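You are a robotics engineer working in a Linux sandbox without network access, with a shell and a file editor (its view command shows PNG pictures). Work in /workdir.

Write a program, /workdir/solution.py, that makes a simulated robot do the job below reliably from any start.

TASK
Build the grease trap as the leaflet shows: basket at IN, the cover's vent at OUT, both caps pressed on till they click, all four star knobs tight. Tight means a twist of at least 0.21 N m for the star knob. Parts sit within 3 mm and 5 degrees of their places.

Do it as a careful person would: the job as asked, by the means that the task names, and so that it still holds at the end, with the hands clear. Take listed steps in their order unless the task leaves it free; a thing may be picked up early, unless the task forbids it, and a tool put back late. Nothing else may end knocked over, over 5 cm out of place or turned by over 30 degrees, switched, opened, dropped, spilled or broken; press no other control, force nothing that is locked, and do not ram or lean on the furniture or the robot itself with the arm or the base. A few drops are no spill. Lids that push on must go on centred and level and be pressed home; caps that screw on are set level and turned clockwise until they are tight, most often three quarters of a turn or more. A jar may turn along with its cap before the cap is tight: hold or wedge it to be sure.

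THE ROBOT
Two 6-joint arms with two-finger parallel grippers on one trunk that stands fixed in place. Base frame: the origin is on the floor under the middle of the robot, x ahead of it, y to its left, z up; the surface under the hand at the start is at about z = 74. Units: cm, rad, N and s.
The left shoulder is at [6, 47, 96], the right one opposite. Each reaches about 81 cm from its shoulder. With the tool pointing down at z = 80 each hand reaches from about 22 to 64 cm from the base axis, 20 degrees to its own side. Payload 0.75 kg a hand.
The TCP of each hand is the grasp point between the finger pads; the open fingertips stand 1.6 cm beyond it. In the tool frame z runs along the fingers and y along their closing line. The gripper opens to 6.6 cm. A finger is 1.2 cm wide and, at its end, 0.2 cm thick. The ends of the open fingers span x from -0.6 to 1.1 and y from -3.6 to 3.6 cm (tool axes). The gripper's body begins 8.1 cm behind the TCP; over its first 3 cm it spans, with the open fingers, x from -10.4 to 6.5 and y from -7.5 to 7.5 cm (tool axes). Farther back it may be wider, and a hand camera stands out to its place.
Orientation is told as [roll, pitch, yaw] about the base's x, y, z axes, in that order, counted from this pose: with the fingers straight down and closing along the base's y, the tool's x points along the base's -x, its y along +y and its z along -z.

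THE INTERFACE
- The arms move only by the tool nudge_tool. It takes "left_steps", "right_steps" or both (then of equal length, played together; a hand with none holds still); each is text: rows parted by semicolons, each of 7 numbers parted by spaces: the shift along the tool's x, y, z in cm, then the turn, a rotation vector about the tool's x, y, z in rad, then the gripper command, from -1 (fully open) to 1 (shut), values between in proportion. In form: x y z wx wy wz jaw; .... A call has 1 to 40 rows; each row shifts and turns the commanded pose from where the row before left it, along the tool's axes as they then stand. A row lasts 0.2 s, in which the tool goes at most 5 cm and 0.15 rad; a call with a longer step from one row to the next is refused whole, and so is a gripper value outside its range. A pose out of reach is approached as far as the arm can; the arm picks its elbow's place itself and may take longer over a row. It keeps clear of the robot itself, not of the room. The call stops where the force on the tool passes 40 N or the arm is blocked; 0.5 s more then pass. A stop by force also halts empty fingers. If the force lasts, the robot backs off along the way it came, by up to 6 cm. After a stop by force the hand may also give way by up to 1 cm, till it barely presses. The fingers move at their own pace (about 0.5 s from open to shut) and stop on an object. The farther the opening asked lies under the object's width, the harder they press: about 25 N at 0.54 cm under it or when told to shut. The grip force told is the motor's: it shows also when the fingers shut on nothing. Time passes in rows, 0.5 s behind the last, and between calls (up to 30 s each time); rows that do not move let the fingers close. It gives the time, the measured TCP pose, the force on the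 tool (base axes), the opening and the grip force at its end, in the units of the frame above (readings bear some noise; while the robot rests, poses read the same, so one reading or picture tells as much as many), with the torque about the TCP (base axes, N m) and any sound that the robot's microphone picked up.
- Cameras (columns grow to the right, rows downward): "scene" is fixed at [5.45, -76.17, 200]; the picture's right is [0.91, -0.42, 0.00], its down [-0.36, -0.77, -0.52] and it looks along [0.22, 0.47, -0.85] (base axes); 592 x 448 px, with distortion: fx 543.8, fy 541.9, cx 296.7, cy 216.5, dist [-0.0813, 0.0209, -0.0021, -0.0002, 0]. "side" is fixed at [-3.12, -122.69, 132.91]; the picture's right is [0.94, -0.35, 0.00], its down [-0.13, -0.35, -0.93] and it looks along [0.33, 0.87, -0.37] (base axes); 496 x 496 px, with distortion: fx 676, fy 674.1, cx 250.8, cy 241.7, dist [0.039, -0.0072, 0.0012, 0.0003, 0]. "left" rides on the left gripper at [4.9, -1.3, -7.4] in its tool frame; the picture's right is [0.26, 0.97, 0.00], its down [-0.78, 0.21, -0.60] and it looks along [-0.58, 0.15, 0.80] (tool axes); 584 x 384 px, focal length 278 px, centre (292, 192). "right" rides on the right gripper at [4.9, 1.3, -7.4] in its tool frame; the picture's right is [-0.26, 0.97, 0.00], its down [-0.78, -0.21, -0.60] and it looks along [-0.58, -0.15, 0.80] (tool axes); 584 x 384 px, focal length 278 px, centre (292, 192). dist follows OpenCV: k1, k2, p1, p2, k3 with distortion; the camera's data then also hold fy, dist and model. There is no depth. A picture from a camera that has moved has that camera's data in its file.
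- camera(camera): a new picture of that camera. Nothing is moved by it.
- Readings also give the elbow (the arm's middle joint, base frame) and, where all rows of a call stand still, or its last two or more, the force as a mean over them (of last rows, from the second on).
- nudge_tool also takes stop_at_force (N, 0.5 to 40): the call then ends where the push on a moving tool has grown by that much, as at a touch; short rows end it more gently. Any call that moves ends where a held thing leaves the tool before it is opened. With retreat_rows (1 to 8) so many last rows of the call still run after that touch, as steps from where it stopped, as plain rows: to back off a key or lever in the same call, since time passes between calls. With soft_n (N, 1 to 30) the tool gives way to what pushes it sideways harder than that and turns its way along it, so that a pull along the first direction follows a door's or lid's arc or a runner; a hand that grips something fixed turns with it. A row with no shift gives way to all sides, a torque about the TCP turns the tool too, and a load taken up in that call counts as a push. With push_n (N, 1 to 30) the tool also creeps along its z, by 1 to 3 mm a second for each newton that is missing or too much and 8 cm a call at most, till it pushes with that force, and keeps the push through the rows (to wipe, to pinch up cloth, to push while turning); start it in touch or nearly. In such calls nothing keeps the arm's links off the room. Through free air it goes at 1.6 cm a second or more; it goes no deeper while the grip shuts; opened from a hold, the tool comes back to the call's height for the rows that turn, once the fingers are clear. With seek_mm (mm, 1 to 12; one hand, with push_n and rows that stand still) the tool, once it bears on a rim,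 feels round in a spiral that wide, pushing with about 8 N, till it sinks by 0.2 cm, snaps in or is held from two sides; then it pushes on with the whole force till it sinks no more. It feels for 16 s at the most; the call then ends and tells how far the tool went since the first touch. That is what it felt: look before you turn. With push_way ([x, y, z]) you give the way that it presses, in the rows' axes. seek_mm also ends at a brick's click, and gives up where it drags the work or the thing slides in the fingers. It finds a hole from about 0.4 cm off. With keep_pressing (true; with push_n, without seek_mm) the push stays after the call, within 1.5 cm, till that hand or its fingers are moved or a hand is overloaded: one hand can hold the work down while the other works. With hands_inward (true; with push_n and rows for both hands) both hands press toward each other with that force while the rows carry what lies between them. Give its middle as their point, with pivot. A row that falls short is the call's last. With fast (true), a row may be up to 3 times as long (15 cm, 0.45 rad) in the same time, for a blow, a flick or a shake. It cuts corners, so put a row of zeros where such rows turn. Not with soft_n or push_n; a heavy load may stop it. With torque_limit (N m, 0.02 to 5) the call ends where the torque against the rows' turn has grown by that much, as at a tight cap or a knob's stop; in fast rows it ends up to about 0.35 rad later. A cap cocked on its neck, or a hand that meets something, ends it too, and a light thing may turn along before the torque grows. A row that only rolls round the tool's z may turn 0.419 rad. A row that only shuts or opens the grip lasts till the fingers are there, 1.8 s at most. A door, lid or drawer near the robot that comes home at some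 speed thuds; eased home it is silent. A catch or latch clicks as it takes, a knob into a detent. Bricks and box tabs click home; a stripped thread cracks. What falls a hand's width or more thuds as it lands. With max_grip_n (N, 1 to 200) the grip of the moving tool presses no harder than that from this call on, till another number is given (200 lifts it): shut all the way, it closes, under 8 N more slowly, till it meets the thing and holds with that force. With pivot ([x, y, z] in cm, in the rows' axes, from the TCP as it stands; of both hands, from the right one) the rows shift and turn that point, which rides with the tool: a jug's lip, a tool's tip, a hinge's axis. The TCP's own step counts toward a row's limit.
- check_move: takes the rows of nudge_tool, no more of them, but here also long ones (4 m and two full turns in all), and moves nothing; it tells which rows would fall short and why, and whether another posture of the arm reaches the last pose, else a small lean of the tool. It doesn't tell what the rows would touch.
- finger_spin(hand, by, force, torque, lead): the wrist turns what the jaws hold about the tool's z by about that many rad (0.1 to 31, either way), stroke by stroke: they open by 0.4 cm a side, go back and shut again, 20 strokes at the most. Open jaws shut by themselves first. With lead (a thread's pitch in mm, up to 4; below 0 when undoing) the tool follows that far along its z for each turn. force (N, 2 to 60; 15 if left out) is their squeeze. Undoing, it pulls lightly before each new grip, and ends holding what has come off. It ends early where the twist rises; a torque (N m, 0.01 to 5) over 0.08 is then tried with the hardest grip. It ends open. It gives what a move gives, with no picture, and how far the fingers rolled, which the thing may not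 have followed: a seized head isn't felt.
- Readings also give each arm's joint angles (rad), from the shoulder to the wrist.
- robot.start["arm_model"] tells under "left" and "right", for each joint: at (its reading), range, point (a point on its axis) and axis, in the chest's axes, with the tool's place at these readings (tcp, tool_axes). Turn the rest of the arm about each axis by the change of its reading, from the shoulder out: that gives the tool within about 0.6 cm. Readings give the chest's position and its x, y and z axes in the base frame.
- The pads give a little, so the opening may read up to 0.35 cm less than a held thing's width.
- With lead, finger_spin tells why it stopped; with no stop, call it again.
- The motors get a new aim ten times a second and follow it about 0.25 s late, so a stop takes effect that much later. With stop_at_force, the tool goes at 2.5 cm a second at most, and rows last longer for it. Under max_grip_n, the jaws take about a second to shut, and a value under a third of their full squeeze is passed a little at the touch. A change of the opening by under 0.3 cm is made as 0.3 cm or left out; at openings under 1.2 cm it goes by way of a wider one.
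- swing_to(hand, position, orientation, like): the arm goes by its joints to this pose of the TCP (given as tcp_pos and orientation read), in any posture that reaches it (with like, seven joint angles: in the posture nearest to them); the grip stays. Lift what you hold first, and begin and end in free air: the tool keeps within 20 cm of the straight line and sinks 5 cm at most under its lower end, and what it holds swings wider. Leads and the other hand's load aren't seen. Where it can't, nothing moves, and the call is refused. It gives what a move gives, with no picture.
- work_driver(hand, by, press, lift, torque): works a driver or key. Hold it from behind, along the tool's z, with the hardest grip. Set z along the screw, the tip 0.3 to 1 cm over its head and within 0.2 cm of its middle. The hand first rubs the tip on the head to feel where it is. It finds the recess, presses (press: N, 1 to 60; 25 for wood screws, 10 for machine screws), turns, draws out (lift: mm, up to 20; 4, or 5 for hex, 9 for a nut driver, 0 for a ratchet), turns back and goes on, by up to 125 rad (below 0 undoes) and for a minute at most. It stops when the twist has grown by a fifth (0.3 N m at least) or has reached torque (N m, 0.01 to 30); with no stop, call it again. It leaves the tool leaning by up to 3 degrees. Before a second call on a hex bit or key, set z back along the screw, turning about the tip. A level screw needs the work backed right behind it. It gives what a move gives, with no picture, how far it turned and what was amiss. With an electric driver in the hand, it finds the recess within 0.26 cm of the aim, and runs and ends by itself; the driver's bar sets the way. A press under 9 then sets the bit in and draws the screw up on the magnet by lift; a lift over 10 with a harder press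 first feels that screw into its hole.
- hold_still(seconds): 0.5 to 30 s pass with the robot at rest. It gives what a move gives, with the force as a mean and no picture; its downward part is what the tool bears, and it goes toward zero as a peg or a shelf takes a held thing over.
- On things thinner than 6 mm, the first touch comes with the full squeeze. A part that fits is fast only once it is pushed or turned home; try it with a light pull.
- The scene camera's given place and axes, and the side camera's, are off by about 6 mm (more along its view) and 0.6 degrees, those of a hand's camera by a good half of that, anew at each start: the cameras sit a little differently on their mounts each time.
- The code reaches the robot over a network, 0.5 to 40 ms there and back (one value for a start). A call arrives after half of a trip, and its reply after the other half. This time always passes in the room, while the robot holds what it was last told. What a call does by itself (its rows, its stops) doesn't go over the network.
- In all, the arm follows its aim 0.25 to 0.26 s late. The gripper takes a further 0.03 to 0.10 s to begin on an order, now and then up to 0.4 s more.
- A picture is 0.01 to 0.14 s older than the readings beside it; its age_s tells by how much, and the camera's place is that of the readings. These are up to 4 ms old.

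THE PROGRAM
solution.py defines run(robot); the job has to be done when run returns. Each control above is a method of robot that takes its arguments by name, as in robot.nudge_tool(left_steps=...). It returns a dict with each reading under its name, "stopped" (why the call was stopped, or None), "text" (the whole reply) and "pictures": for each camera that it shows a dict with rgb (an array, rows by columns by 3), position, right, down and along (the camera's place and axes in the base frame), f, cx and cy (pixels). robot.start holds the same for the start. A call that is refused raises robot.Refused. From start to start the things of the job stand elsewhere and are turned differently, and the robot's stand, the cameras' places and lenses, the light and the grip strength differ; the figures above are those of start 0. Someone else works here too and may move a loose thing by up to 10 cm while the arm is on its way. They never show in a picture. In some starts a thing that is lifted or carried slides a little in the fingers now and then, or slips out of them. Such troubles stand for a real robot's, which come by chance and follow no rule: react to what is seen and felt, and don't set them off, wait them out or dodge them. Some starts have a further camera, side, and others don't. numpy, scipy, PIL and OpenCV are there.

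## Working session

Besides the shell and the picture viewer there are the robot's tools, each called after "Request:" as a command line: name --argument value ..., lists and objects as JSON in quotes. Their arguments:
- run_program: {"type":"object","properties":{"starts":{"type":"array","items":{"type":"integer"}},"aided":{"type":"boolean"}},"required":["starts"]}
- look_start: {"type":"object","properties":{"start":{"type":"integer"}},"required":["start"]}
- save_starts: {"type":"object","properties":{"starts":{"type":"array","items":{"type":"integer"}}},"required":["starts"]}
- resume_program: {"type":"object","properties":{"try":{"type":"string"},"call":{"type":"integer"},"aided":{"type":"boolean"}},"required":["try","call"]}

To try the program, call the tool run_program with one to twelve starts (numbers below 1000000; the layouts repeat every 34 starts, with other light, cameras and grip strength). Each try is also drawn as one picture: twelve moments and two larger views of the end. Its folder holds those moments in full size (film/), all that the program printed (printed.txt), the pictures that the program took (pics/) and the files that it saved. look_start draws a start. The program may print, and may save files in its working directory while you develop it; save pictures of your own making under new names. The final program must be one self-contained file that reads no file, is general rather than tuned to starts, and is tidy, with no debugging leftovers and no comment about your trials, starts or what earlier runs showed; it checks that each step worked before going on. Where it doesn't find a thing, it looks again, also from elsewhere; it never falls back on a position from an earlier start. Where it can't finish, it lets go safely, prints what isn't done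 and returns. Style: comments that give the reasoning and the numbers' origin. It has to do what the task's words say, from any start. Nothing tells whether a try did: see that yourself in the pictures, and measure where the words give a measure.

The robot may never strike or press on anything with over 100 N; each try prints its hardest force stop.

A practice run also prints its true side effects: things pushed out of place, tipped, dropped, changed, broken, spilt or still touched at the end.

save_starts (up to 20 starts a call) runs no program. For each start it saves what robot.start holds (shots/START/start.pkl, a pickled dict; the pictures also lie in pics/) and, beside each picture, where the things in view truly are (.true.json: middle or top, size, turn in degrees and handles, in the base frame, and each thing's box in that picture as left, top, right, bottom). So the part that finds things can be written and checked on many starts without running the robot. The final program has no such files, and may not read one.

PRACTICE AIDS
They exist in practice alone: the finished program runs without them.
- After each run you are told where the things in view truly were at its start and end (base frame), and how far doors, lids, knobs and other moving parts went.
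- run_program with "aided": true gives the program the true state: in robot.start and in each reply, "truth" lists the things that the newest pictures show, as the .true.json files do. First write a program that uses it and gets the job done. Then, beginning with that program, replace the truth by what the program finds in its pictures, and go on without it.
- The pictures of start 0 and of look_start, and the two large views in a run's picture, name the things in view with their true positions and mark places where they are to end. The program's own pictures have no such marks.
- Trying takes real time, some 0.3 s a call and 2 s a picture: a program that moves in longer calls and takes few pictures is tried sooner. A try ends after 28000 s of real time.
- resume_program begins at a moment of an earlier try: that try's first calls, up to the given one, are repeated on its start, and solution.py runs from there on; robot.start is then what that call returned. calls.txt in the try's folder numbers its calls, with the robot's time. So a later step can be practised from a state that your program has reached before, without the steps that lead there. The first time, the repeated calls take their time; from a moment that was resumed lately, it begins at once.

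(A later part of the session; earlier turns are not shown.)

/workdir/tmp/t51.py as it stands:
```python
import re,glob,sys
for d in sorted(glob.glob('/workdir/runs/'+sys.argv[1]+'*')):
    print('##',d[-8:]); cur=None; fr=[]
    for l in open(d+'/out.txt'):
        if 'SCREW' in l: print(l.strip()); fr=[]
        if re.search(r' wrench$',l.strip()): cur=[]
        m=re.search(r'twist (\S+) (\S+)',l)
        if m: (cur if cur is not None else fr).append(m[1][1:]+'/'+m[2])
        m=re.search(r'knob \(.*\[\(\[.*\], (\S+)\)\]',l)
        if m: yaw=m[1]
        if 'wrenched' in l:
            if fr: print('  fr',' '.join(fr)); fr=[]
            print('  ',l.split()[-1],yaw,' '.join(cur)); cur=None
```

```bash
cd /workdir; cat dev/mc_insert.py
```

```text
from mb_handle import *
# ======================================================================================
# Building in. The free hand's camera watches the part and the tank together, so that what the arms' readings
# are still off by drops out.
# ======================================================================================
# A pinched part can slide along the pads and swivel between them, but hardly move across them (tool axes).
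SLIDE = np.diag(np.array([0.25, 0.12, 0.25, 0.8 * DEG, 3 * DEG, 0.8 * DEG]) ** 2)
# Larger slips are sought from these starting points, the smallest first.
SLIPS = [shift(0.6 * x, 0, 0.6 * z) @ turn(k * 8 * DEG * Y)
         for x, z, k in sorted(product(range(-4, 5), repeat=3), key=lambda slip: norm(np.multiply(slip, (1.4, 1, 1.2))))[:130]]
FIT_ERROR = spread(0.04, 0.04, 0.1, 0.1)        # no fit is better than the shapes are
SUNK = 0.78                                     # a knob stands 0.95 cm high on the stud's end, 0.6 on its thread


def carried(point, T):
    """How a small step about a point moves the pose T."""
    J = np.eye(6)
    J[:3, 3:] = np.cross(np.eye(3), T[:3, 3] - point).T
    return J


def way_in(step, side):
    """A part's poses, told from its seat, from just over the mouth to just inside it.

    Sideways a plate has 1.5 mm of play, and a fitting's web in its notch 0.5 mm. So one corner goes in first, well
    off its side of the mouth, and is then pressed against that side while the other corner comes down."""
    if "plate" in step.name:
        tilted = turn(-side * 5 * DEG * X, about=(0, side * 7.55, 0))
        aside, depths = (-0.2, -0.2, 0.25, 0.25, 0.1), (-0.5, 0.65, 0.75, 0.9, 1.8)
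    elif step.name in FITTINGS:                 # the groove meets the wall 0.6 cm before the web meets the notch
        tilted = turn(-side * 10 * DEG * X, about=(0, side * 1.8, 0.6))
        aside, depths = (-0.25, -0.25, 0.45, 0.35, 0.1), (-0.6, 1.0, 1.1, 1.4, 1.9)
    else:
        return [shift((step.mouth + 0.5) * Z), shift(max(step.mouth - 1.3, -0.3) * Z)]
    return [shift(0, side * y, step.mouth - depth) @ (tilted if k < 3 else np.eye(4))
            for k, (y, depth) in enumerate(zip(aside, depths))]


class Placing:
    """The last few cm of a held part's way to its seat. `watched` tells whether the other hand looks on."""

    def __init__(self, world, arm, step, seat):
        self.world, self.arm, self.step, self.seat, self.watched = world, arm, step, seat, False

    def tool(self, offset):
        """The tool's pose that holds the part so far off its seat."""
        return self.world.tank.pose @ self.seat @ offset @ inv(self.arm.hold)

    @property
    def offset(self):
        return inv(self.world.tank.pose @ self.seat) @ self.arm.tool @ self.arm.hold

    @property
    def height(self):
        middle = self.arm.held.shape.middle
        return apply(self.offset, middle)[2] - middle[2]

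    def views(self):
        return [self.world.picture(arm) for arm in (self.world.arms if self.watched else [self.arm])]

    def sight(self):
        self.world.sight(self.arm, self.watched)

    def slide_in(self):
        arm, step, tool = self.arm, self.step, self.tool
        self.sight()
        over, *way = max((way_in(step, side) for side in BOTH), key=lambda way: arm.margin(tool(way[0])))
        for _ in range(4):
            above = max(min(step.clear, self.height) - step.mouth - 0.5, 0)
            arm.move(tool(shift(above * Z) @ over), tool(over), pace=1.2)
            self.sight()
            arm.settle(tool(over), point=arm.hold[:3, 3])
            arm.clicked = False
            if self.enter(way) and self.is_inside():
                break
            arm.move_toward(shift((step.mouth + 0.8 - self.height) * Z) @ arm.tool, pace=1.0, bound=True)
        else:
            raise Setback(f"the {step.name} does not go in")
        if step.mouth > 1.2:                    # a cap is as far down as it goes
            if self.height > 1.0:
                arm.move(tool(shift(0.6 * Z)), pace=1.2, stop_at_force=25)
            if self.height < 1.5:
                arm.move(tool(shift(-0.4 * Z)), pace=0.6, bound=True)
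            if self.height > 0.3:
                arm.push(10)
            if self.height > 0.5:
                raise Setback(f"the {step.name} sticks {self.height:.1f} cm over its seat")

    def enter(self, way):
        """Go on into the mouth. True if the hand has got as low as it then should."""
        arm, step = self.arm, self.step
        arm.move(*(self.tool(offset) for offset in way), pace=0.6, bound=True)
        if step.name == "cover":
            if self.height > way[-1][2, 3] + 0.5:
                arm.push(6, seek_mm=6)
            return self.height < way[-1][2, 3] + 0.6
        if step.name.endswith("cap"):
            if not arm.clicked and self.height > step.mouth - 0.2:
                arm.push(8, seek_mm=4)
            if self.height < step.mouth:
                arm.press_till_click()
            return arm.clicked or self.height < step.mouth - 0.35
        return self.height < step.mouth - 0.7

    def is_inside(self):
        """A part that has caught on the rim slides or swivels in the fingers, and the hand does not feel that."""
        step = self.step
        if step.mouth < 5:
            return True
        self.sight()
        corners = self.arm.held.shape.corners
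        feet = corners[np.abs(corners[:, 2]) < 0.01]
        moves = apply(self.offset, feet) - feet
        return (np.abs(moves[:, :2]).max() < (0.7 if step.name == "basket" else 0.4)
                and moves[:, 2].max() < step.mouth - (1.1 if step.name in FITTINGS else 0.6))

    def find_stud(self):
        """The cover, by which the tank is now seen, has 1 mm of play on the studs."""
        world, views = self.world, self.views()
        world.register(views)
        found = fit(SHAPES["stud"], world.tank.pose @ self.seat, spread(0.08, 0.03, 0.2, 0.2), views, world.others())
        if found and found.share > SEEN:
            self.seat = flat(*(inv(world.tank.pose) @ found.pose)[:2, 3], self.seat[2, 3], yaw_of(self.seat))

    def start_thread(self):
        """Get a knob onto its stud and start the thread.

        Within 1.2 mm of the stud's middle the knob sinks by 3.5 mm. The arm is not that exact, and the robot's
        own search drags the tank along. So the knob is dabbed on, each time where the bore is most likely to be
        by now, and the cameras tell where it has landed."""
        arm, mouth = self.arm, self.step.mouth
        self.find_stud()
        self.sight()
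        arm.move(self.tool(shift((mouth + 1.2) * Z)), pace=1.2)
        self.sight()
        spots = np.mgrid[-0.4:0.41:0.04, -0.4:0.41:0.04].reshape(2, -1).T
        chances = np.exp(-0.5 * (spots ** 2).sum(1) / 0.09 ** 2)
        drift = np.zeros(2)
        for k in range(20):
            aim = spots[np.argmax(chances)]
            up, over, down = (arm.joints(self.tool(shift(*(aim - drift), mouth + z))) for z in (1.2, 0.4, -0.45))
            # Every joint comes from the same side each time, so that its friction errs alike and can be allowed for.
            way = np.where(down > over, 1, -1)
            arm.follow([over - way * np.maximum(np.abs(over - up), 0.007)], pace=0.9, bound=k > 0)
            arm.follow([over, down], pace=0.5)
            self.sight()
            *landed, height = self.offset[:3, 3]
            if height > mouth + 0.5:
                raise Setback("something lies on the stud")
            if (height < SUNK or norm(landed) < 0.1) and self.catches(drift):
                return
            drift += (0.6 if k else 0.9) * np.clip(landed - aim, -0.3, 0.3)
            chances *= 1 - 0.8 * np.exp(-0.5 * ((spots - landed) ** 2).sum(1) / 0.09 ** 2)
        raise Setback("the knob does not go on its stud")

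    def catches(self, drift):
        """Turn the knob back and forth under a light push. If it only sinks during that, do it once more."""
        arm, turned = self.arm, self.step.turns[-1]
        for _ in range(2):
            *landed, height = self.offset[:3, 3]
            pressed = shift(*(landed - drift), height - 0.4)
            arm.move(self.tool(pressed @ turn(0.15 * Z)), self.tool(pressed @ turned), pace=0.7, bound=True)
            self.sight()
            if self.offset[2, 3] > SUNK or norm(self.offset[:2, 3]) > 0.3 or tilt_of(self.offset) > 6 * DEG:
                break
            if height < SUNK:
                return True
        self.world.turn_back(arm)
        arm.move(shift((self.step.mouth + 1.0 - self.height) * Z) @ arm.tool, pace=0.9, bound=True)
        self.sight()
        return False


class Inserter(Handler):
    def fit_held(self, arm, view):
        """Measure how the part sits in the fingers. None if the picture does not show that."""
        thing, tool, others, best = arm.held, arm.tool, self.others(arm.held), None
        slide = in_axes(SLIDE + np.diag([0, 0, 0, (0.4 * arm.hold[1, 2]) ** 2, 0, 0]), tool)
        holds, up = [arm.hold], arm.hold[:3, 2]
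        if thing.shape.radius < 3:              # a small part may settle any way round, and a knob may spin
            slide += in_axes(spread(0, 0, 4, 8), tool @ arm.hold)
            holds += [arm.hold @ turn(s * 20 * DEG * Z) for s in BOTH if thing.name == "star knob"]
        elif abs(up[1]) > 0.15:                 # a bar that is pinched corner to corner may roll till it lies flat
            holds += [turn(share * np.arcsin(up[1]) * unit(np.cross(Y, up))) @ arm.hold for share in (1, 0.5)]
        for k, (slip, hold) in enumerate(product(SLIPS[:len(SLIPS) // len(holds)], holds)):
            T = tool @ slip @ hold
            J = carried(tool[:3, 3], T)
            found = fit(thing.shape, T, J @ slide @ J.T, [view], others, starts=24 if k else 48, keep=1 if k else 3)
            if found and (best is None or found.score > best.score + (0.1 * abs(best.score) if k else 0)):
                best = found
            if best and best.share > 0.6:
                break
        if best and best.share > SEEN:
            thing.pose, arm.hold = best.pose, inv(tool) @ best.pose
            return best

    def register(self, views):
        """Find the tank in these pictures, then correct each camera's pose by how it shows the tank."""
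        shape, others, last = self.tank.shape, self.others(self.tank), level(self.tank.pose, STAND)
        found = fit(shape, last, spread(0.4, 0.1, 0.3, 1.2), views, others)
        if found and found.share < 0.45:        # it may have been nudged
            wider = fit(shape, last, spread(1.0, 0.1, 0.3, 3), views, others)
            found = wider if wider and wider.share > found.share + 0.08 else found
        shares = [found.share if found else 0]
        for view in views if found and len(views) > 1 else ():
            own = fit(shape, found.pose, spread(0.15, 0.15, 0.2, 0.2), [view], others, starts=16)
            if own and own.share > SEEN:
                view.pose = found.pose @ inv(own.pose) @ view.pose
                shares.append(own.share)
        if max(shares) < TANK_SEEN:
            raise Setback("the tank is no longer where it was")
        self.set_tank(found.pose)

    def sight(self, arm, watched):
        """Measure the held part against the tank."""
        thing, tank, partner = arm.held, self.tank, self.other(arm)
        # The cover hides the tank, which the watching hand has seen before.
        own = self.picture(partner if watched and thing.name == "cover" else arm)
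        held = self.fit_held(arm, own)
        if not held:
            raise Setback(f"the {thing.name} is not seen in the fingers")
        if thing.name == "cover":
            return
        # Unknown are steps of the part, of the tank, and of all that the other camera sees. Each fit narrows
        # them down, and so keeps the next one from settling on the wrong edges.
        poses = {thing: held.pose, tank: level(tank.pose, STAND)}
        steps = np.zeros(18)
        cov = block_diag(held.cov + FIT_ERROR, spread(0.4, 0.1, 0.3, 1.2), spread(0.2, 0.2, 0.3, 0.3))
        one, none = np.eye(6), np.zeros((6, 6))
        sightings, seen = [(own, tank, np.c_[none, one, none])], []
        if watched:
            aside = self.picture(partner)
            sightings = [(aside, tank, np.c_[none, one, carried(held.pose[:3, 3], poses[tank])]), *sightings,
                         (aside, thing, np.c_[one, none, one])]
        for view, target, J in sightings:
            expected = moved(poses[target], J @ steps)
            found = fit(target.shape, expected, J @ cov @ J.T + FIT_ERROR, [view], self.others(target))
            if found and found.share > (TANK_SEEN if target is tank else SEEN):
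                sure = loosened(found.info, FIT_ERROR)
                cov = np.linalg.inv(np.linalg.inv(cov) + J.T @ sure @ J)
                steps = steps + cov @ J.T @ sure @ step_to(expected, found.pose)
                seen.append(target)
        if tank not in seen:
            raise Setback("the tank is no longer where it was")
        arm.hold = inv(arm.tool) @ moved(held.pose, steps[:6])
        self.set_tank(moved(poses[tank], steps[6:12]))

    def watch(self, arm, step, seat, tools):
        """Bring the other hand's camera to where it sees the mouth from aside, clear of these poses of the arm."""
        spot = apply(self.tank.pose @ seat, (step.mouth + 0.4) * Z)
        own = unit((spot - (tools[0] @ arm.mount)[:3, 3]) * [1, 1, 0])
        balls = arm.balls(arm.joints(tools)).reshape(-1, 4)

        def cost(ways, _):
            lean = np.arccos(-ways[:, 2])
            return 1.5 * np.abs(lean - 0.85) + 0.5 * np.abs(unit(ways * [1, 1, 0]) @ own)

        try:
            return self.look(self.other(arm), spot, min(18 + SHAPES[step.name].radius, 30), cost, keep_off=balls)
        except Setback:
            return None

    def turn_back(self, arm):
        """Undo the held knob by more than it has been turned: had its thread caught, it would lift the tank."""
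        arm.move_toward(turn(1.0 * Z, about=(arm.tool @ arm.hold)[:3, 3]) @ arm.tool, pace=0.7, bound=True)

    def set_down(self, arm, pose):
        """Put the held thing down at a pose in which it rests."""
        thing = arm.held
        self.go(arm, shift(3 * Z) @ pose @ inv(arm.hold))
        self.fit_held(arm, self.picture(arm))
        tool = pose @ inv(arm.hold)
        arm.move(shift(2.6 * Z) @ tool, shift(1.2 * Z) @ tool, pace=0.9)
        if arm.tool[2, 3] > tool[2, 3] + 1.75:  # it has missed its slot in the rack
            arm.push(6, seek_mm=6)
        arm.move(shift(-0.3 * Z) @ tool, pace=0.9, bound=True)
        self.release(arm)
        self.set_pose(thing, pose)

    def insert(self, arm, step, seat):
        """Build the held part in and let go of it."""
        thing, partner = arm.held, self.other(arm)
        job = Placing(self, arm, step, seat)
        if not self.fit_held(arm, self.picture(arm)):
            raise Setback(f"the {thing.name} is not seen in the fingers")
        tools = np.array([job.tool(shift(step.clear * Z)), job.tool(np.eye(4))])
        if arm.margin(tools).min() < -0.08:
            raise Setback(f"as it is held, the {thing.name} does not reach its place")
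        view = self.watch(arm, step, seat, tools)
        if view:
            self.register([view])
        posture = partner.q
        self.go(arm, job.tool(shift((step.clear + 0.8) * Z)))       # it may have slipped lower on the way
        job.watched = view and (np.abs(partner.q - posture).max() < 0.05 or self.watch(arm, step, seat, tools))
        job.start_thread() if step.name == "star knob" else job.slide_in()
        self.release(arm)
        thing.clicked = arm.clicked
        self.confirm(thing, step, job.views())

    def nearest_seat(self, thing, step):
        """The seat nearest to a part as it was last seen, and by how many cm it misses being in it."""
        seen, middle = inv(self.tank.pose) @ thing.pose, thing.shape.middle
        seat = min(step.seats, key=lambda seat: norm(seat - seen))
        off = apply(seen, middle) - apply(seat, middle)
        # A cap has yet to be pressed and a knob to be turned down. Nothing can stand lower than its seat.
        high = SUNK if step.name == "star knob" else step.mouth + 0.1 if step.name.endswith("cap") else 0.4
        miss = max(norm(off[:2]) - (0.7 if step.name == "cover" else 0.4), off[2] - high, 5 * (tilt_of(seen) - 8 * DEG))
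        return flat(*seat[:2, 3], seen[2, 3], yaw_of(seen)) if step.name == "star knob" else seat, miss

    def confirm(self, thing, step, views):
        """Note whether these pictures show a part in its place, now that it has been let go."""
        if step.name != "cover":
            self.register(views)
        # The guides leave a part next to no play, but for a knob's turn; the cover has hidden the tank for a while.
        cov = {"star knob": spread(0.12, 0.3, 2, 8), "cover": spread(0.3, 0.3, 1, 1)}.get(step.name, spread(0.12, 0.3, 0.5, 1))
        found = fit(thing.shape, self.tank.pose @ self.nearest_seat(thing, step)[0], cov, views, self.others(thing))
        if found and found.share > SEEN:
            self.set_pose(thing, found.pose)
            seat, miss = self.nearest_seat(thing, step)
            if miss < 0:
                thing.seat, thing.built_in = seat, True
                self.set_tank(found.pose @ inv(seat) if step.name == "cover" else self.tank.pose)

    def press(self, cap):
        """Press a cap home with the shut fingertips."""
        spot = apply(cap.pose, cap.shape.corners[:, 2].max() * Z)
        tools = shift(spot) @ GAZES @ shift(-0.5, 0, -1.6)         # the middle of the fingers' ends
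        free = self.gaps(placed(hand_balls(0.0), shift(0.3 * Z) @ tools), self.others(cap)).min(1) > 0.2
        costs = [np.where(free & (arm.margin(shift(3 * Z) @ tools) > 0.05) & (arm.margin(tools) > 0.05),
                          tools[:, 2, 2] + 0.01 * np.abs(arm.joints(tools)[:, 5]), np.inf) for arm in self.arms]
        k, best = np.unravel_index(np.argmin(costs), np.shape(costs))
        if costs[k][best] == np.inf:
            raise Setback(f"neither hand reaches the {cap.name}")
        arm, tool = self.arms[k], tools[best]
        self.make_way(arm, spot)
        arm.grip(0.0)
        self.go(arm, shift(3 * Z) @ tool)
        arm.clicked = False
        arm.move(shift(1.0 * Z) @ tool, tool, pace=0.8)
        arm.press_till_click()
        cap.clicked = arm.clicked
        arm.move(shift(3 * Z) @ tool, pace=1.2)
        if not cap.clicked:
            raise Setback(f"the {cap.name} does not click")
```

```bash
cd /workdir; cat dev/mb_handle.py dev/md_knob.py dev/me_main.py
```

```text
from ma_station import *
# ======================================================================================
# Handling: locating a thing closely, taking it, drawing it along and setting it down.
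# ======================================================================================
SEEN = 0.36                                     # right fits find 0.42 to 0.8 of the edges, wrong ones under 0.3
TANK_SEEN = 0.31                                # many of the tank's edges lie in its shade


class Handler(Stations):
    def free_arms(self):
        return [arm for arm in self.arms if not arm.held]

    def close_views(self, thing):
        """Two pictures of where a thing should be, 30 degrees apart, from as near as shows all of it."""
        spot = thing.middle
        arm = min(self.free_arms(), key=lambda arm: norm(spot - arm.shoulder))
        distance = min(15 + 1.5 * thing.shape.radius, 35)
        self.make_way(arm, spot)
        first = self.look_down(arm, spot, distance, thing)
        return [first, self.look_down(arm, spot, distance, thing, first)]

    def floors(self, thing):
        """The heights at which a thing may lie."""
        on_cover = self.tank.name == "closed tank" and thing is not self.tank
        return [LYING] + [self.tank.pose[2, 3] + RIM + LID] * on_cover

    def besides(self, thing):
        """The things that stay where they are if this one is moved."""
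        return self.others(thing, *(other for other in self.things if thing is self.tank and other.seat is not None))

    def recognise(self, thing, views, hint):
        """Set a thing's pose from pictures that show it about where the hint says. False if they do not."""
        near, small = apply(hint, thing.shape.middle), thing.shape.radius < 3
        found = fit(thing.shape, hint, spread(0.5, 0.4, 2, 3), views, self.others(thing))
        others, floor = self.besides(thing), min(self.floors(thing), key=lambda floor: abs(floor - near[2]))
        if not found or found.share < 0.45 or small:        # small things fit almost anywhere, and either way up
            found = (find(thing.kind, views, others, near, hint, floor)
                     or find(thing.kind, views[::-1], others, near, None, floor) or found)
        if not found or found.share < (0.55 if small else TANK_SEEN if thing is self.tank else SEEN):
            return False
        # What lies about level does so exactly, unless the pictures clearly say otherwise.
        if tilt_of(found.pose) < 12 * DEG:
            loose, upright = (fit(thing.shape, T, spread(0.3, 0.3, tilt, 5), views, others) for T, tilt in (
                (found.pose, 3), (flat(*found.pose[:3, 3], yaw_of(found.pose)), 0.2)))
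            found = upright if upright and loose and upright.score > 0.85 * loose.score else found
        self.set_pose(thing, found.pose)
        return True

    def locate(self, thing):
        """Look at a thing where it should be; if it is not there, search the table from there outward."""
        if self.recognise(thing, self.close_views(thing), thing.pose):
            return
        last = thing.pose
        for view in self.sweep(self.free_arms(), thing.middle):
            for floor in self.floors(thing):
                found = find(thing.kind, [view], self.besides(thing), floor=floor)
                if found:
                    self.set_pose(thing, found.pose)
                    if self.recognise(thing, self.close_views(thing), thing.pose):
                        return
                    self.set_pose(thing, last)
        raise Setback(f"the {thing.name} is nowhere to be seen")

    def take(self, arm, thing, grasp):
        """Close the fingers on a thing, after a last look from just behind the grasp."""
        grasps = GRASPS[thing.name]
        grip, width = grasps.poses[grasp], grasps.widths[grasp]
        thing.misses.append(grasp)              # till it has worked
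        self.make_way(arm, thing.middle)
        arm.jaw = grasps.openings[grasp]
        self.go(arm, thing.pose @ grip @ shift(-BACK * Z))
        found = fit(thing.shape, thing.pose, spread(0.2, 0.06, 0.5, 1.5), [self.picture(arm)], self.others(thing))
        if not found or found.share < 0.3:      # from so near a dark part shows few of its edges
            raise Setback(f"the {thing.name} is no longer where it was")
        if thing is self.tank:
            self.set_tank(found.pose)
        else:
            thing.pose = found.pose
        tool = thing.pose @ grip
        arrived = arm.move(tool @ shift(-3.2 * Z), tool, pace=1.3)
        if arrived:
            arm.settle(tool, 0.12)
            arm.grip(0.0)
        if not arrived or not max(width - 0.45, 0.12) < arm.opening < width + 0.45:
            opening = arm.opening
            self.release(arm)
            raise Setback(f"the fingers missed the {thing.name}: they stand {opening:.1f} cm apart")
        thing.misses.pop()
        arm.held, arm.hold, arm.width, thing.seat = thing, inv(arm.tool) @ thing.pose, arm.opening, None
        arm.hold[1, 3] -= apply(arm.hold, grip[:3, 3])[1]           # the fingers draw it to their middle

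    def lift(self, arm):
        """Raise the held thing till it is free, as far as the arm reaches."""
        if not arm.move_toward(shift(self.rise_for(arm.held) * Z) @ arm.tool, pace=1.3) or not arm.still_holds():
            raise Setback(f"the {arm.held.name} did not come up")

    def release(self, arm):
        """Open the fingers by 0.7 cm a side, or by twice that if there is room, and draw them back."""
        arm.ease()
        thing, others, arm.held = arm.held, self.others(), None
        if thing:
            self.set_pose(thing, level(thing.pose, STAND) if thing is self.tank else thing.pose)
        narrow, wide = np.minimum(arm.opening + np.array([1.4, 2.8]), OPEN)
        arm.grip(wide if self.gaps(placed(hand_balls(wide), arm.tool), others).min() > 0.4 else narrow)
        arm.move_toward(arm.tool @ shift(-BACK * Z), pace=1.5)

    def drag(self, goal):
        """Draw the tank to a station by an end wall or the cover's handle, with as many grasps as that needs."""
        tank = self.tank
        for hauls in range(0 if goal is None else 9):
            self.locate(tank)
            if haul(place_of(tank.pose), goal) < max(1.5, hauls) or hauls == 8:
                return
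            places = self.way_to(goal)
            arm, grasp, count = self.best_pinch(places)
            self.go(self.other(arm), PARKED)
            self.take(arm, tank, grasp)
            poses = shift((tank.pose[2, 3] - STAND) * Z) @ level_poses(places[1:count])
            tools = poses @ inv(level(tank.pose, tank.pose[2, 3])) @ arm.tool
            if arm.follow(arm.joints(tools), pace=1.5):
                arm.settle(tools[-1], 0.3)
            self.release(arm)
from mc_insert import *
# ======================================================================================
# Star knobs: about five turns of 1 mm each, in strokes as long as the arm's reach allows.
# ======================================================================================
LOBE = np.pi / 3
PITCH = 0.1
ACROSS = 2.74                                   # the knob's width over two flats
WIDE = 5.2                                      # opened so far, the fingers pass a cm outside the lobes
# Twists in N m, beyond the wrist's friction. 0.21 is asked; the mean of two readings is good to 0.02.
TIGHT, ENOUGH = 0.31, 0.255
# Grips across two flats, in the frame of a knob that is home. The first turns about the hand's last joint alone.
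# The second has the fingers' middle, which lies beside the TCP, on the flats, and so bears 0.1 N m more.
SPINNING = frame(DOWN, 2.35 * Z)
WRENCHING = frame(DOWN, 2.15 * Z) @ shift(-0.48 * X)


def stroke_range(world, knob):
    """The arm, and the turns of its hand (from, down to) through which it can go. The hand has to stand
    upright: then only its last joint moves, whereas the play of the large ones would drag the tank about."""
    angles, best = np.arange(0, 4 * np.pi, 5 * DEG), (-np.inf,)
    axis = world.tank.pose @ shift(*knob.seat[:2, 3], RIM + LID)
    tools = np.array([axis @ turn(angle * Z) @ SPINNING for angle in angles])
    for arm in world.arms:
        free = (arm.margin(tools) > 0.04) & (arm.margin(tools @ shift(-3 * Z)) > -0.1)
        free[free] = world.gaps(placed(hand_balls(WIDE), tools[free]), world.others(knob)).min(1, initial=3) > 0.1
        for first, last in np.flatnonzero(np.diff(np.r_[0, free, 0])).reshape(-1, 2):
            if (last - first) * 5 * DEG > 2 * LOBE:
                worth = min((last - first) * 5 * DEG, 5.5) + arm.margin(tools[(first + last) // 2])
                best = max(best, (worth, arm, angles[last - 1], angles[first]), key=lambda way: way[0])
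    if len(best) == 1:
        raise Setback("neither hand can turn the knob there")
    return best[1:]


class Screwing:
    """A started knob's way down its stud."""

    def __init__(self, world, knob):
        self.world, self.knob, self.stud = world, knob, knob.seat[:2, 3]
        self.arm, self.first, self.last = stroke_range(world, knob)
        self.bias, self.frictions = np.zeros(3), []

    def tool(self, angle, grip):
        return shift(self.bias) @ self.world.tank.pose @ shift(*self.stud, RIM + LID) @ turn(angle * Z) @ grip

    def arc(self, a, b, grip):
        """Going clockwise the hand presses with a few newtons, which keeps the thread engaged."""
        return self.arm.joints(np.array([shift(-0.3 * Z * (b < a)) @ self.tool(angle, grip)
                                         for angle in np.linspace(a, b, int(abs(b - a) / 0.1) + 2)[1:]]))

    def flats(self):
        """The hand's turn at which a stroke begins."""
        return self.first - (self.first - yaw_of(self.knob.seat)) % LOBE

    def twist(self):
        """The torque against a clockwise turn of the hand, with the friction of its last joint."""
        return -self.arm.torque @ self.arm.read[:3, 2]

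    def see(self):
        """Follow the tank, which wanders a little with each stroke, and see how the knob stands on its stud."""
        world, knob, views = self.world, self.knob, [self.world.picture(self.arm)]
        world.register(views)
        found = best_of(fit(knob.shape, knob.pose @ turn(k * LOBE / 3 * Z), spread(0.15, 0.2, 0.5, 7), views,
                            world.others(knob)) for k in range(3))
        seen = found and inv(world.tank.pose) @ found.pose
        if not found or found.share < 0.27 or norm(seen[:2, 3] - self.stud) > 0.5:
            knob.built_in = False
            raise Setback("the knob is not seen on its stud")
        knob.seat = flat(*self.stud, seen[2, 3], yaw_of(seen))
        world.set_tank(world.tank.pose @ shift(*(seen[:2, 3] - self.stud), 0))

    def close(self, grip):
        """Take hold of the knob; returns the hand's turn."""
        arm, angle = self.arm, self.flats()
        if arm.margin(self.tool((self.first + self.last) / 2, grip)) < -0.05:
            raise Setback("the tank has wandered out of reach")
        arm.settle(self.tool(angle, grip), 0.15)
        arm.grip(0.0)
        if not 2.5 < arm.opening < 3.2:
            raise Setback("the fingers missed the knob")
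        return angle

    def go_back(self, angle):
        """Let go after a stroke that began at this turn of the hand, and wind the hand back."""
        arm, knob, before = self.arm, self.knob, self.knob.middle
        now = angle + 0.3 - (0.3 + yaw_of(inv(self.tool(angle, SPINNING)) @ arm.tool)) % (2 * np.pi)
        knob.seat = flat(*self.stud, knob.seat[2, 3] - PITCH * (angle - now) / (2 * np.pi), now)
        arm.grip(WIDE)
        arm.follow(self.arc(now, max(self.flats(), now), SPINNING), pace=3.2)
        self.see()
        # Where the hand has drawn the knob, there its true middle is: aim the other way by as much.
        self.bias = np.clip(self.bias - 0.6 * (knob.middle - before) * [1, 1, 0], -0.35, 0.35)

    def spin(self):
        """One long stroke. False if the knob has begun to bear."""
        angle = self.close(SPINNING)
        free = self.arm.follow(self.arc(angle, self.last, SPINNING), pace=3.2, bound=True, torque_limit=0.15)
        if free:                                # the reading is all friction then
            self.frictions.append(self.twist())
        self.go_back(angle)
        return free

    def wrench(self):
        """Turn on in small steps, each good for 0.035 N m, and return the highest twist reached. The fingers may
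        first slide for up to 8 steps, till they lie flat on the knob. If the twist stops growing after that,
        the tank turns along or they slide off again, and more would only do harm."""
        arm, angle = self.arm, self.close(WRENCHING)
        friction = np.median(self.frictions) if len(self.frictions) > 2 else 0.13
        twists, means, bearing = [0.0], [], []
        for now in angle - 0.06 * np.arange(20):
            arm.follow(self.arc(now, now - 0.06, WRENCHING), pace=1.0, bound=True)
            twists.append(self.twist() - friction)
            means.append(np.mean(twists[-2:]))
            if bearing or arm.opening < ACROSS + 0.03 or len(means) > 8:
                bearing.append(means[-1])
            stalled = max(bearing, default=0) > 0.15 and np.argmax(bearing) < len(bearing) - 3
            if means[-1] > TIGHT or stalled or arm.opening < ACROSS - 0.12:
                break
        self.go_back(angle)
        return max(means)

    def finish(self):
        arm, twists = self.arm, []
        self.world.make_way(arm, self.knob.middle)
        arm.jaw = WIDE
        self.world.go(arm, self.tool(self.flats(), SPINNING) @ shift(-3 * Z))
        self.see()
        tool = self.tool(self.flats(), SPINNING)
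        arm.move(tool @ shift(-3 * Z), tool, pace=1.2)
        for _ in range(int(70 / (self.first - self.last - LOBE))):          # the thread is 40 rad long
            if twists and twists[-1] > 0.12 or not self.spin():
                twists.append(self.wrench())
                # Weak fingers may not get that far, but what several tries agree on needs less margin.
                if twists[-1] > ENOUGH or len(twists) > 2 and min(twists[-3:]) > 0.21:
                    return arm.move(arm.tool @ shift(-3 * Z), pace=1.5)
                if len(twists) > 5:
                    break
        raise Setback("the knob does not get tight")
from md_knob import *
# ======================================================================================
# The job.
# ======================================================================================
TRIES = 9


class Builder(Inserter):
    def __init__(self, robot):
        super().__init__(robot)
        self.done = 0                           # how many of the steps are done
        self.part = self.source = None          # the part of the step in hand, and where it was taken from

    def check(self, thing, step):
        """See how a part stands; one that is about its seat is measured against the tank."""
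        def is_built_in():
            if thing.seat is not None and self.nearest_seat(thing, step)[1] < 1.5:
                self.confirm(thing, step, self.close_views(thing))
            return thing.built_in

        if not is_built_in():
            self.locate(thing)
            is_built_in()

    def work(self, step):
        """Go on with a step from wherever it stands."""
        self.part = thing = self.part or self.choose(step)
        for lap in range(6):
            arm = next((arm for arm in self.arms if arm.held), None)
            if not arm and not thing.built_in:
                self.check(thing, step)
            if thing.built_in:
                if step.name == "star knob":
                    self.drag(self.station_for(thing, step, lambda: stroke_range(self, thing)))
                    Screwing(self, thing).finish()
                elif step.name.endswith("cap") and not thing.clicked:
                    self.press(thing)
                return self.absorb(thing)
            if arm:
                margins = [arm.margin(np.array([T, shift(step.clear * Z) @ T]) @ way @ inv(arm.hold)).min()
                           for T in self.tank.pose @ step.seats for way in step.turns]
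                self.insert(arm, step, step.seats[np.argmax(np.reshape(margins, (len(step.seats), -1)).min(1))])
                continue
            if lap == 0:                        # else the part has been set down to suit the tank as it stands
                self.drag(self.station_for(thing, step, lambda: self.plan(thing, step)))
            arm, grasp, pose, final = self.plan(thing, step)
            self.take(arm, thing, grasp)
            self.source = thing.pose
            self.lift(arm)
            if final:
                self.insert(arm, step, min(step.seats, key=lambda seat: norm(self.tank.pose @ seat - pose)))
            else:
                self.set_down(arm, pose)
        raise Setback(f"the {thing.name} keeps being set down")

    def recover(self, put_back):
        """After a setback: get the hands free of the things, and see where the tank now is."""
        for arm in self.arms:
            thing = arm.held
            if thing is self.tank or thing and not arm.still_holds():
                self.release(arm)
                if thing is not self.tank:
                    self.set_pose(thing, self.fallen(thing))
            elif thing:
                self.fit_held(arm, self.picture(arm))
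                if self.nearest_seat(thing, STEPS[self.done])[1] < 0:
                    self.release(arm)
                    thing.clicked = arm.clicked
                    continue
                if thing.name == "star knob":
                    self.turn_back(arm)
                self.lift(arm)
                place = self.place_near(arm, self.source)
                self.go(arm, shift(4 * Z) @ place @ inv(arm.hold))
                if put_back:
                    self.set_down(arm, place)
            elif self.room(arm, [arm.q])[0] < 1.0:
                self.release(arm)
        self.locate(self.tank)

    def fallen(self, thing):
        """Where a thing comes to rest if it falls straight down."""
        poses = np.array([shift(-cm * Z) @ thing.pose for cm in np.arange(0, 50, 0.2)])
        gaps = self.gaps(placed(thing.kind.balls, poses), self.others(thing)).min(1)
        return poses[max(np.argmax(gaps < min(gaps[0], 0) - 0.25) - 2, 0)]

    def build(self):
        for step in STEPS[self.done:]:
            for attempt in range(TRIES):
                try:
                    if attempt:
                        self.recover(put_back=attempt % 2 == 0)
                    self.work(step)
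                    break
                except Setback as setback:
                    print(f"{step.name}: {setback}")
            else:
                raise Setback(f"{TRIES} tries were in vain")
            self.done, self.part, self.source = self.done + 1, None, None

    def withdraw(self):
        """Put back what is still in a hand, and take both hands clear."""
        for arm in self.arms:
            try:
                if arm.held:
                    self.recover(put_back=True)
                self.go(arm, PARKED)
            except Setback as setback:
                print(f"the {arm.name} arm stays where it is: {setback}")


def run(robot):
    builder = Builder(robot)
    try:
        builder.look_round()
        builder.rate_stations()
        builder.build()
        print("The grease trap is built.")
    except Setback as setback:
        print(f"Given up: {setback}. Not done: {', '.join(step.name for step in STEPS[builder.done:])}.")
    builder.withdraw()
```

```bash
cd /workdir; grep -n "" runs/046_start184/out.txt | awk -F: '{print}' | sed -n '/WORK 13/,$p' | cut -c1-200 | head -70; python tmp/t51.py 046 | grep -v "  fr" | cut -c1-150 | awk '{ if ($1=="##") print; else if ($0 ~ /SCREW/) next; else printf "%s ", $1} END {print ""}'
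```

```text
524:1122 === WORK 13 vent cap
525:1122 CK step13 2391s cpu155
526:1126  rec vent cap True (36.96 16.20 74.67 y15.0 t0.0) E[ 0.86 -0.5  -0.13] Y-72 T0
527:1126  station (47.6,-2.7,128) -> None
528:1126  take left vent cap 430
529:1133   took 2.74 lean 8 E[ 0.96 -0.51 -0.14] Y-72 T0
530:1134  insert left lean 8
531:1134 CK insert13 2420s cpu161
532:1135   held 0.79 n39 hold [-0.16  0.    2.24] 7 2.74
533:1141   held 0.70 n39 hold [-0.16 -0.    2.28] 6 2.74
534:1142   sight (-0.32 0.01 3.23 y-0.3 t0.6) -> (-0.36 -0.06 3.33 y0.0 t1.5) E[ 0.87 -0.65 -0.15] Y-170 T1 | tank (47.80 -2.70 74.16 y127.8 t0.2) E[ 0.75 -0.69 -0.01] Y128 T0 [-7.5  8.6 -3.1]
535:1144   held 0.70 n38 hold [-0.16  0.03  2.27] 6 2.74
536:1145   sight (0.25 0.06 1.50 y0.0 t0.4) -> (0.31 0.01 1.54 y0.4 t1.1) E[ 0.81 -0.58 -0.17] Y-170 T2 | tank (47.81 -2.65 74.14 y127.7 t0.0) E[ 0.71 -0.66 -0.03] Y128 T0 [ 2.2 -1.8  2.2]
537:1149   before (-0.21 0.03 1.61 y149.9 t0.5)
538:1150   preclick [ 0.9 -0.9 10.5] (41.93 4.40 90.75 y-114.1 t172.4)
539:1157    STOP nudge_tool stopped in row 2 (left hand): the force on the tool passed its limit at 42 N (the readings are from after the stop); the commanded pose is now the measured one
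540:1157   ease [-0.9  0.3  2.2] (41.32 3.75 89.08 y-115.1 t172.3)
541:1158   click False [-1.4 -0.8  1.6] (41.32 3.74 89.10 y-115.1 t172.3)
542:1158   enter True height -0.93 (-0.72 1.28 -0.93 y148.6 t1.4) [-1.4 -0.8  1.6]
543:1158   release (8.88 1.28 12.72 y148.6 t1.4) [-1.4 -0.8  1.6] 2.56
544:1158   ease [-1.4 -0.8  1.6] (41.32 3.74 89.10 y-115.1 t172.3)
545:1163   confirm False 0.15 n118 (9.33 0.20 13.53 y150.0 t0.1) E[ 0.61 -0.77 -1.29] Y175 T47 | tank (47.73 -2.65 74.17 y127.8 t0.2) E[ 0.67 -0.73  0.  ] Y128 T0
546:1169   confirm False 0.14 n106 (9.54 -0.13 13.91 y150.0 t0.1) E[ 0.65 -0.75 -1.37] Y175 T47 | tank (47.69 -2.64 74.06 y128.0 t0.7) E[ 0.75 -0.67 -0.11] Y128 T0
547:1173  rec vent cap False (41.35 3.63 86.83 y-83.4 t1.5) E[ 0.65 -0.75 -1.37] Y175 T47
548:1179  rec vent cap True (41.70 4.35 88.24 y-19.1 t45.4) E[ 0.81 -0.58 -0.2 ] Y175 T47
549:1179  take right vent cap 239
550:1188   took 2.77 lean 24 E[ 0.9  -0.53 -0.22] Y175 T47
551:1189  insert right lean 29
552:1189 CK insert13 2520s cpu168
553:1190   held 0.72 n37 hold [ 0.52 -0.17  2.37] -29 2.77
554:1194   held 0.85 n38 hold [ 0.51 -0.17  2.38] -29 2.77
555:1195   sight (-0.01 0.08 3.52 y-0.1 t0.4) -> (-0.02 0.21 3.72 y-1.2 t1.4) E[ 0.88 -0.47 -0.09] Y-59 T1 | tank (47.78 -2.51 74.13 y127.8 t0.3) E[ 0.75 -0.59 -0.05] Y128 T0 [7.  9.9 0. ]
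556:1197   held 0.85 n36 hold [ 0.53 -0.16  2.33] -29 2.77
557:1198   sight (0.19 0.05 1.74 y0.5 t0.5) -> (0.26 0.04 1.81 y0.5 t0.4) E[ 0.85 -0.46 -0.08] Y-57 T1 | tank (47.73 -2.52 74.14 y127.9 t0.3) E[ 0.71 -0.59 -0.03] Y128 T0 [0.6 0.8 2.5]
558:1202   before (0.09 -0.16 1.59 y-29.7 t0.5)
559:1203   preclick [ 0.6 -0.6  7.3] (41.69 4.89 90.77 y-141.8 t149.9)
560:1205    SOUND heard: snap snap
561:1205   ease [ 0.8  0.  16.5] (41.55 4.76 89.86 y-141.0 t150.4)
562:1206   click True [ 3.7  5.6 -3.6] (41.52 4.73 89.88 y-140.7 t150.6)
563:1206   enter True height -0.19 (-0.10 -0.11 -0.19 y-28.8 t1.3) [ 3.7  5.6 -3.6]
564:1206   release (9.50 -0.11 13.46 y-28.8 t1.3) [ 3.7  5.6 -3.6] 2.77
565:1206   ease [ 3.7  5.6 -3.6] (41.52 4.73 89.88 y-140.7 t150.6)
566:1211   confirm True 0.54 n129 (9.58 -0.07 13.65 y-30.0 t0.3) E[ 0.65 -0.54 -0.02] Y-57 T0 | tank (47.65 -2.55 74.22 y127.9 t0.4) E[ 0.66 -0.61  0.04] Y128 T0
567:1213 DONE 2557.1
## start172
0.25 0.35 0.38 0.34 0.33 ## start176
0.31 0.35 0.33 0.33 ## start177
0.33 0.32 0.31 0.32 ## start178
0.32 0.31 0.28 0.32 ## start179
0.34 0.34 0.33 0.31 ## start180
0.31 0.33 0.34 0.32 ## start182
0.36 0.31 0.32 0.35 ## start183
0.32 0.35 0.34 0.35 ## start184
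0.32 0.31 0.31 0.34 ## start185
0.39 0.33 0.31 0.34 ## start186
0.25 0.37 0.32 0.23 0.39 0.34 ## start187
0.30 0.33 0.32 0.38 
```

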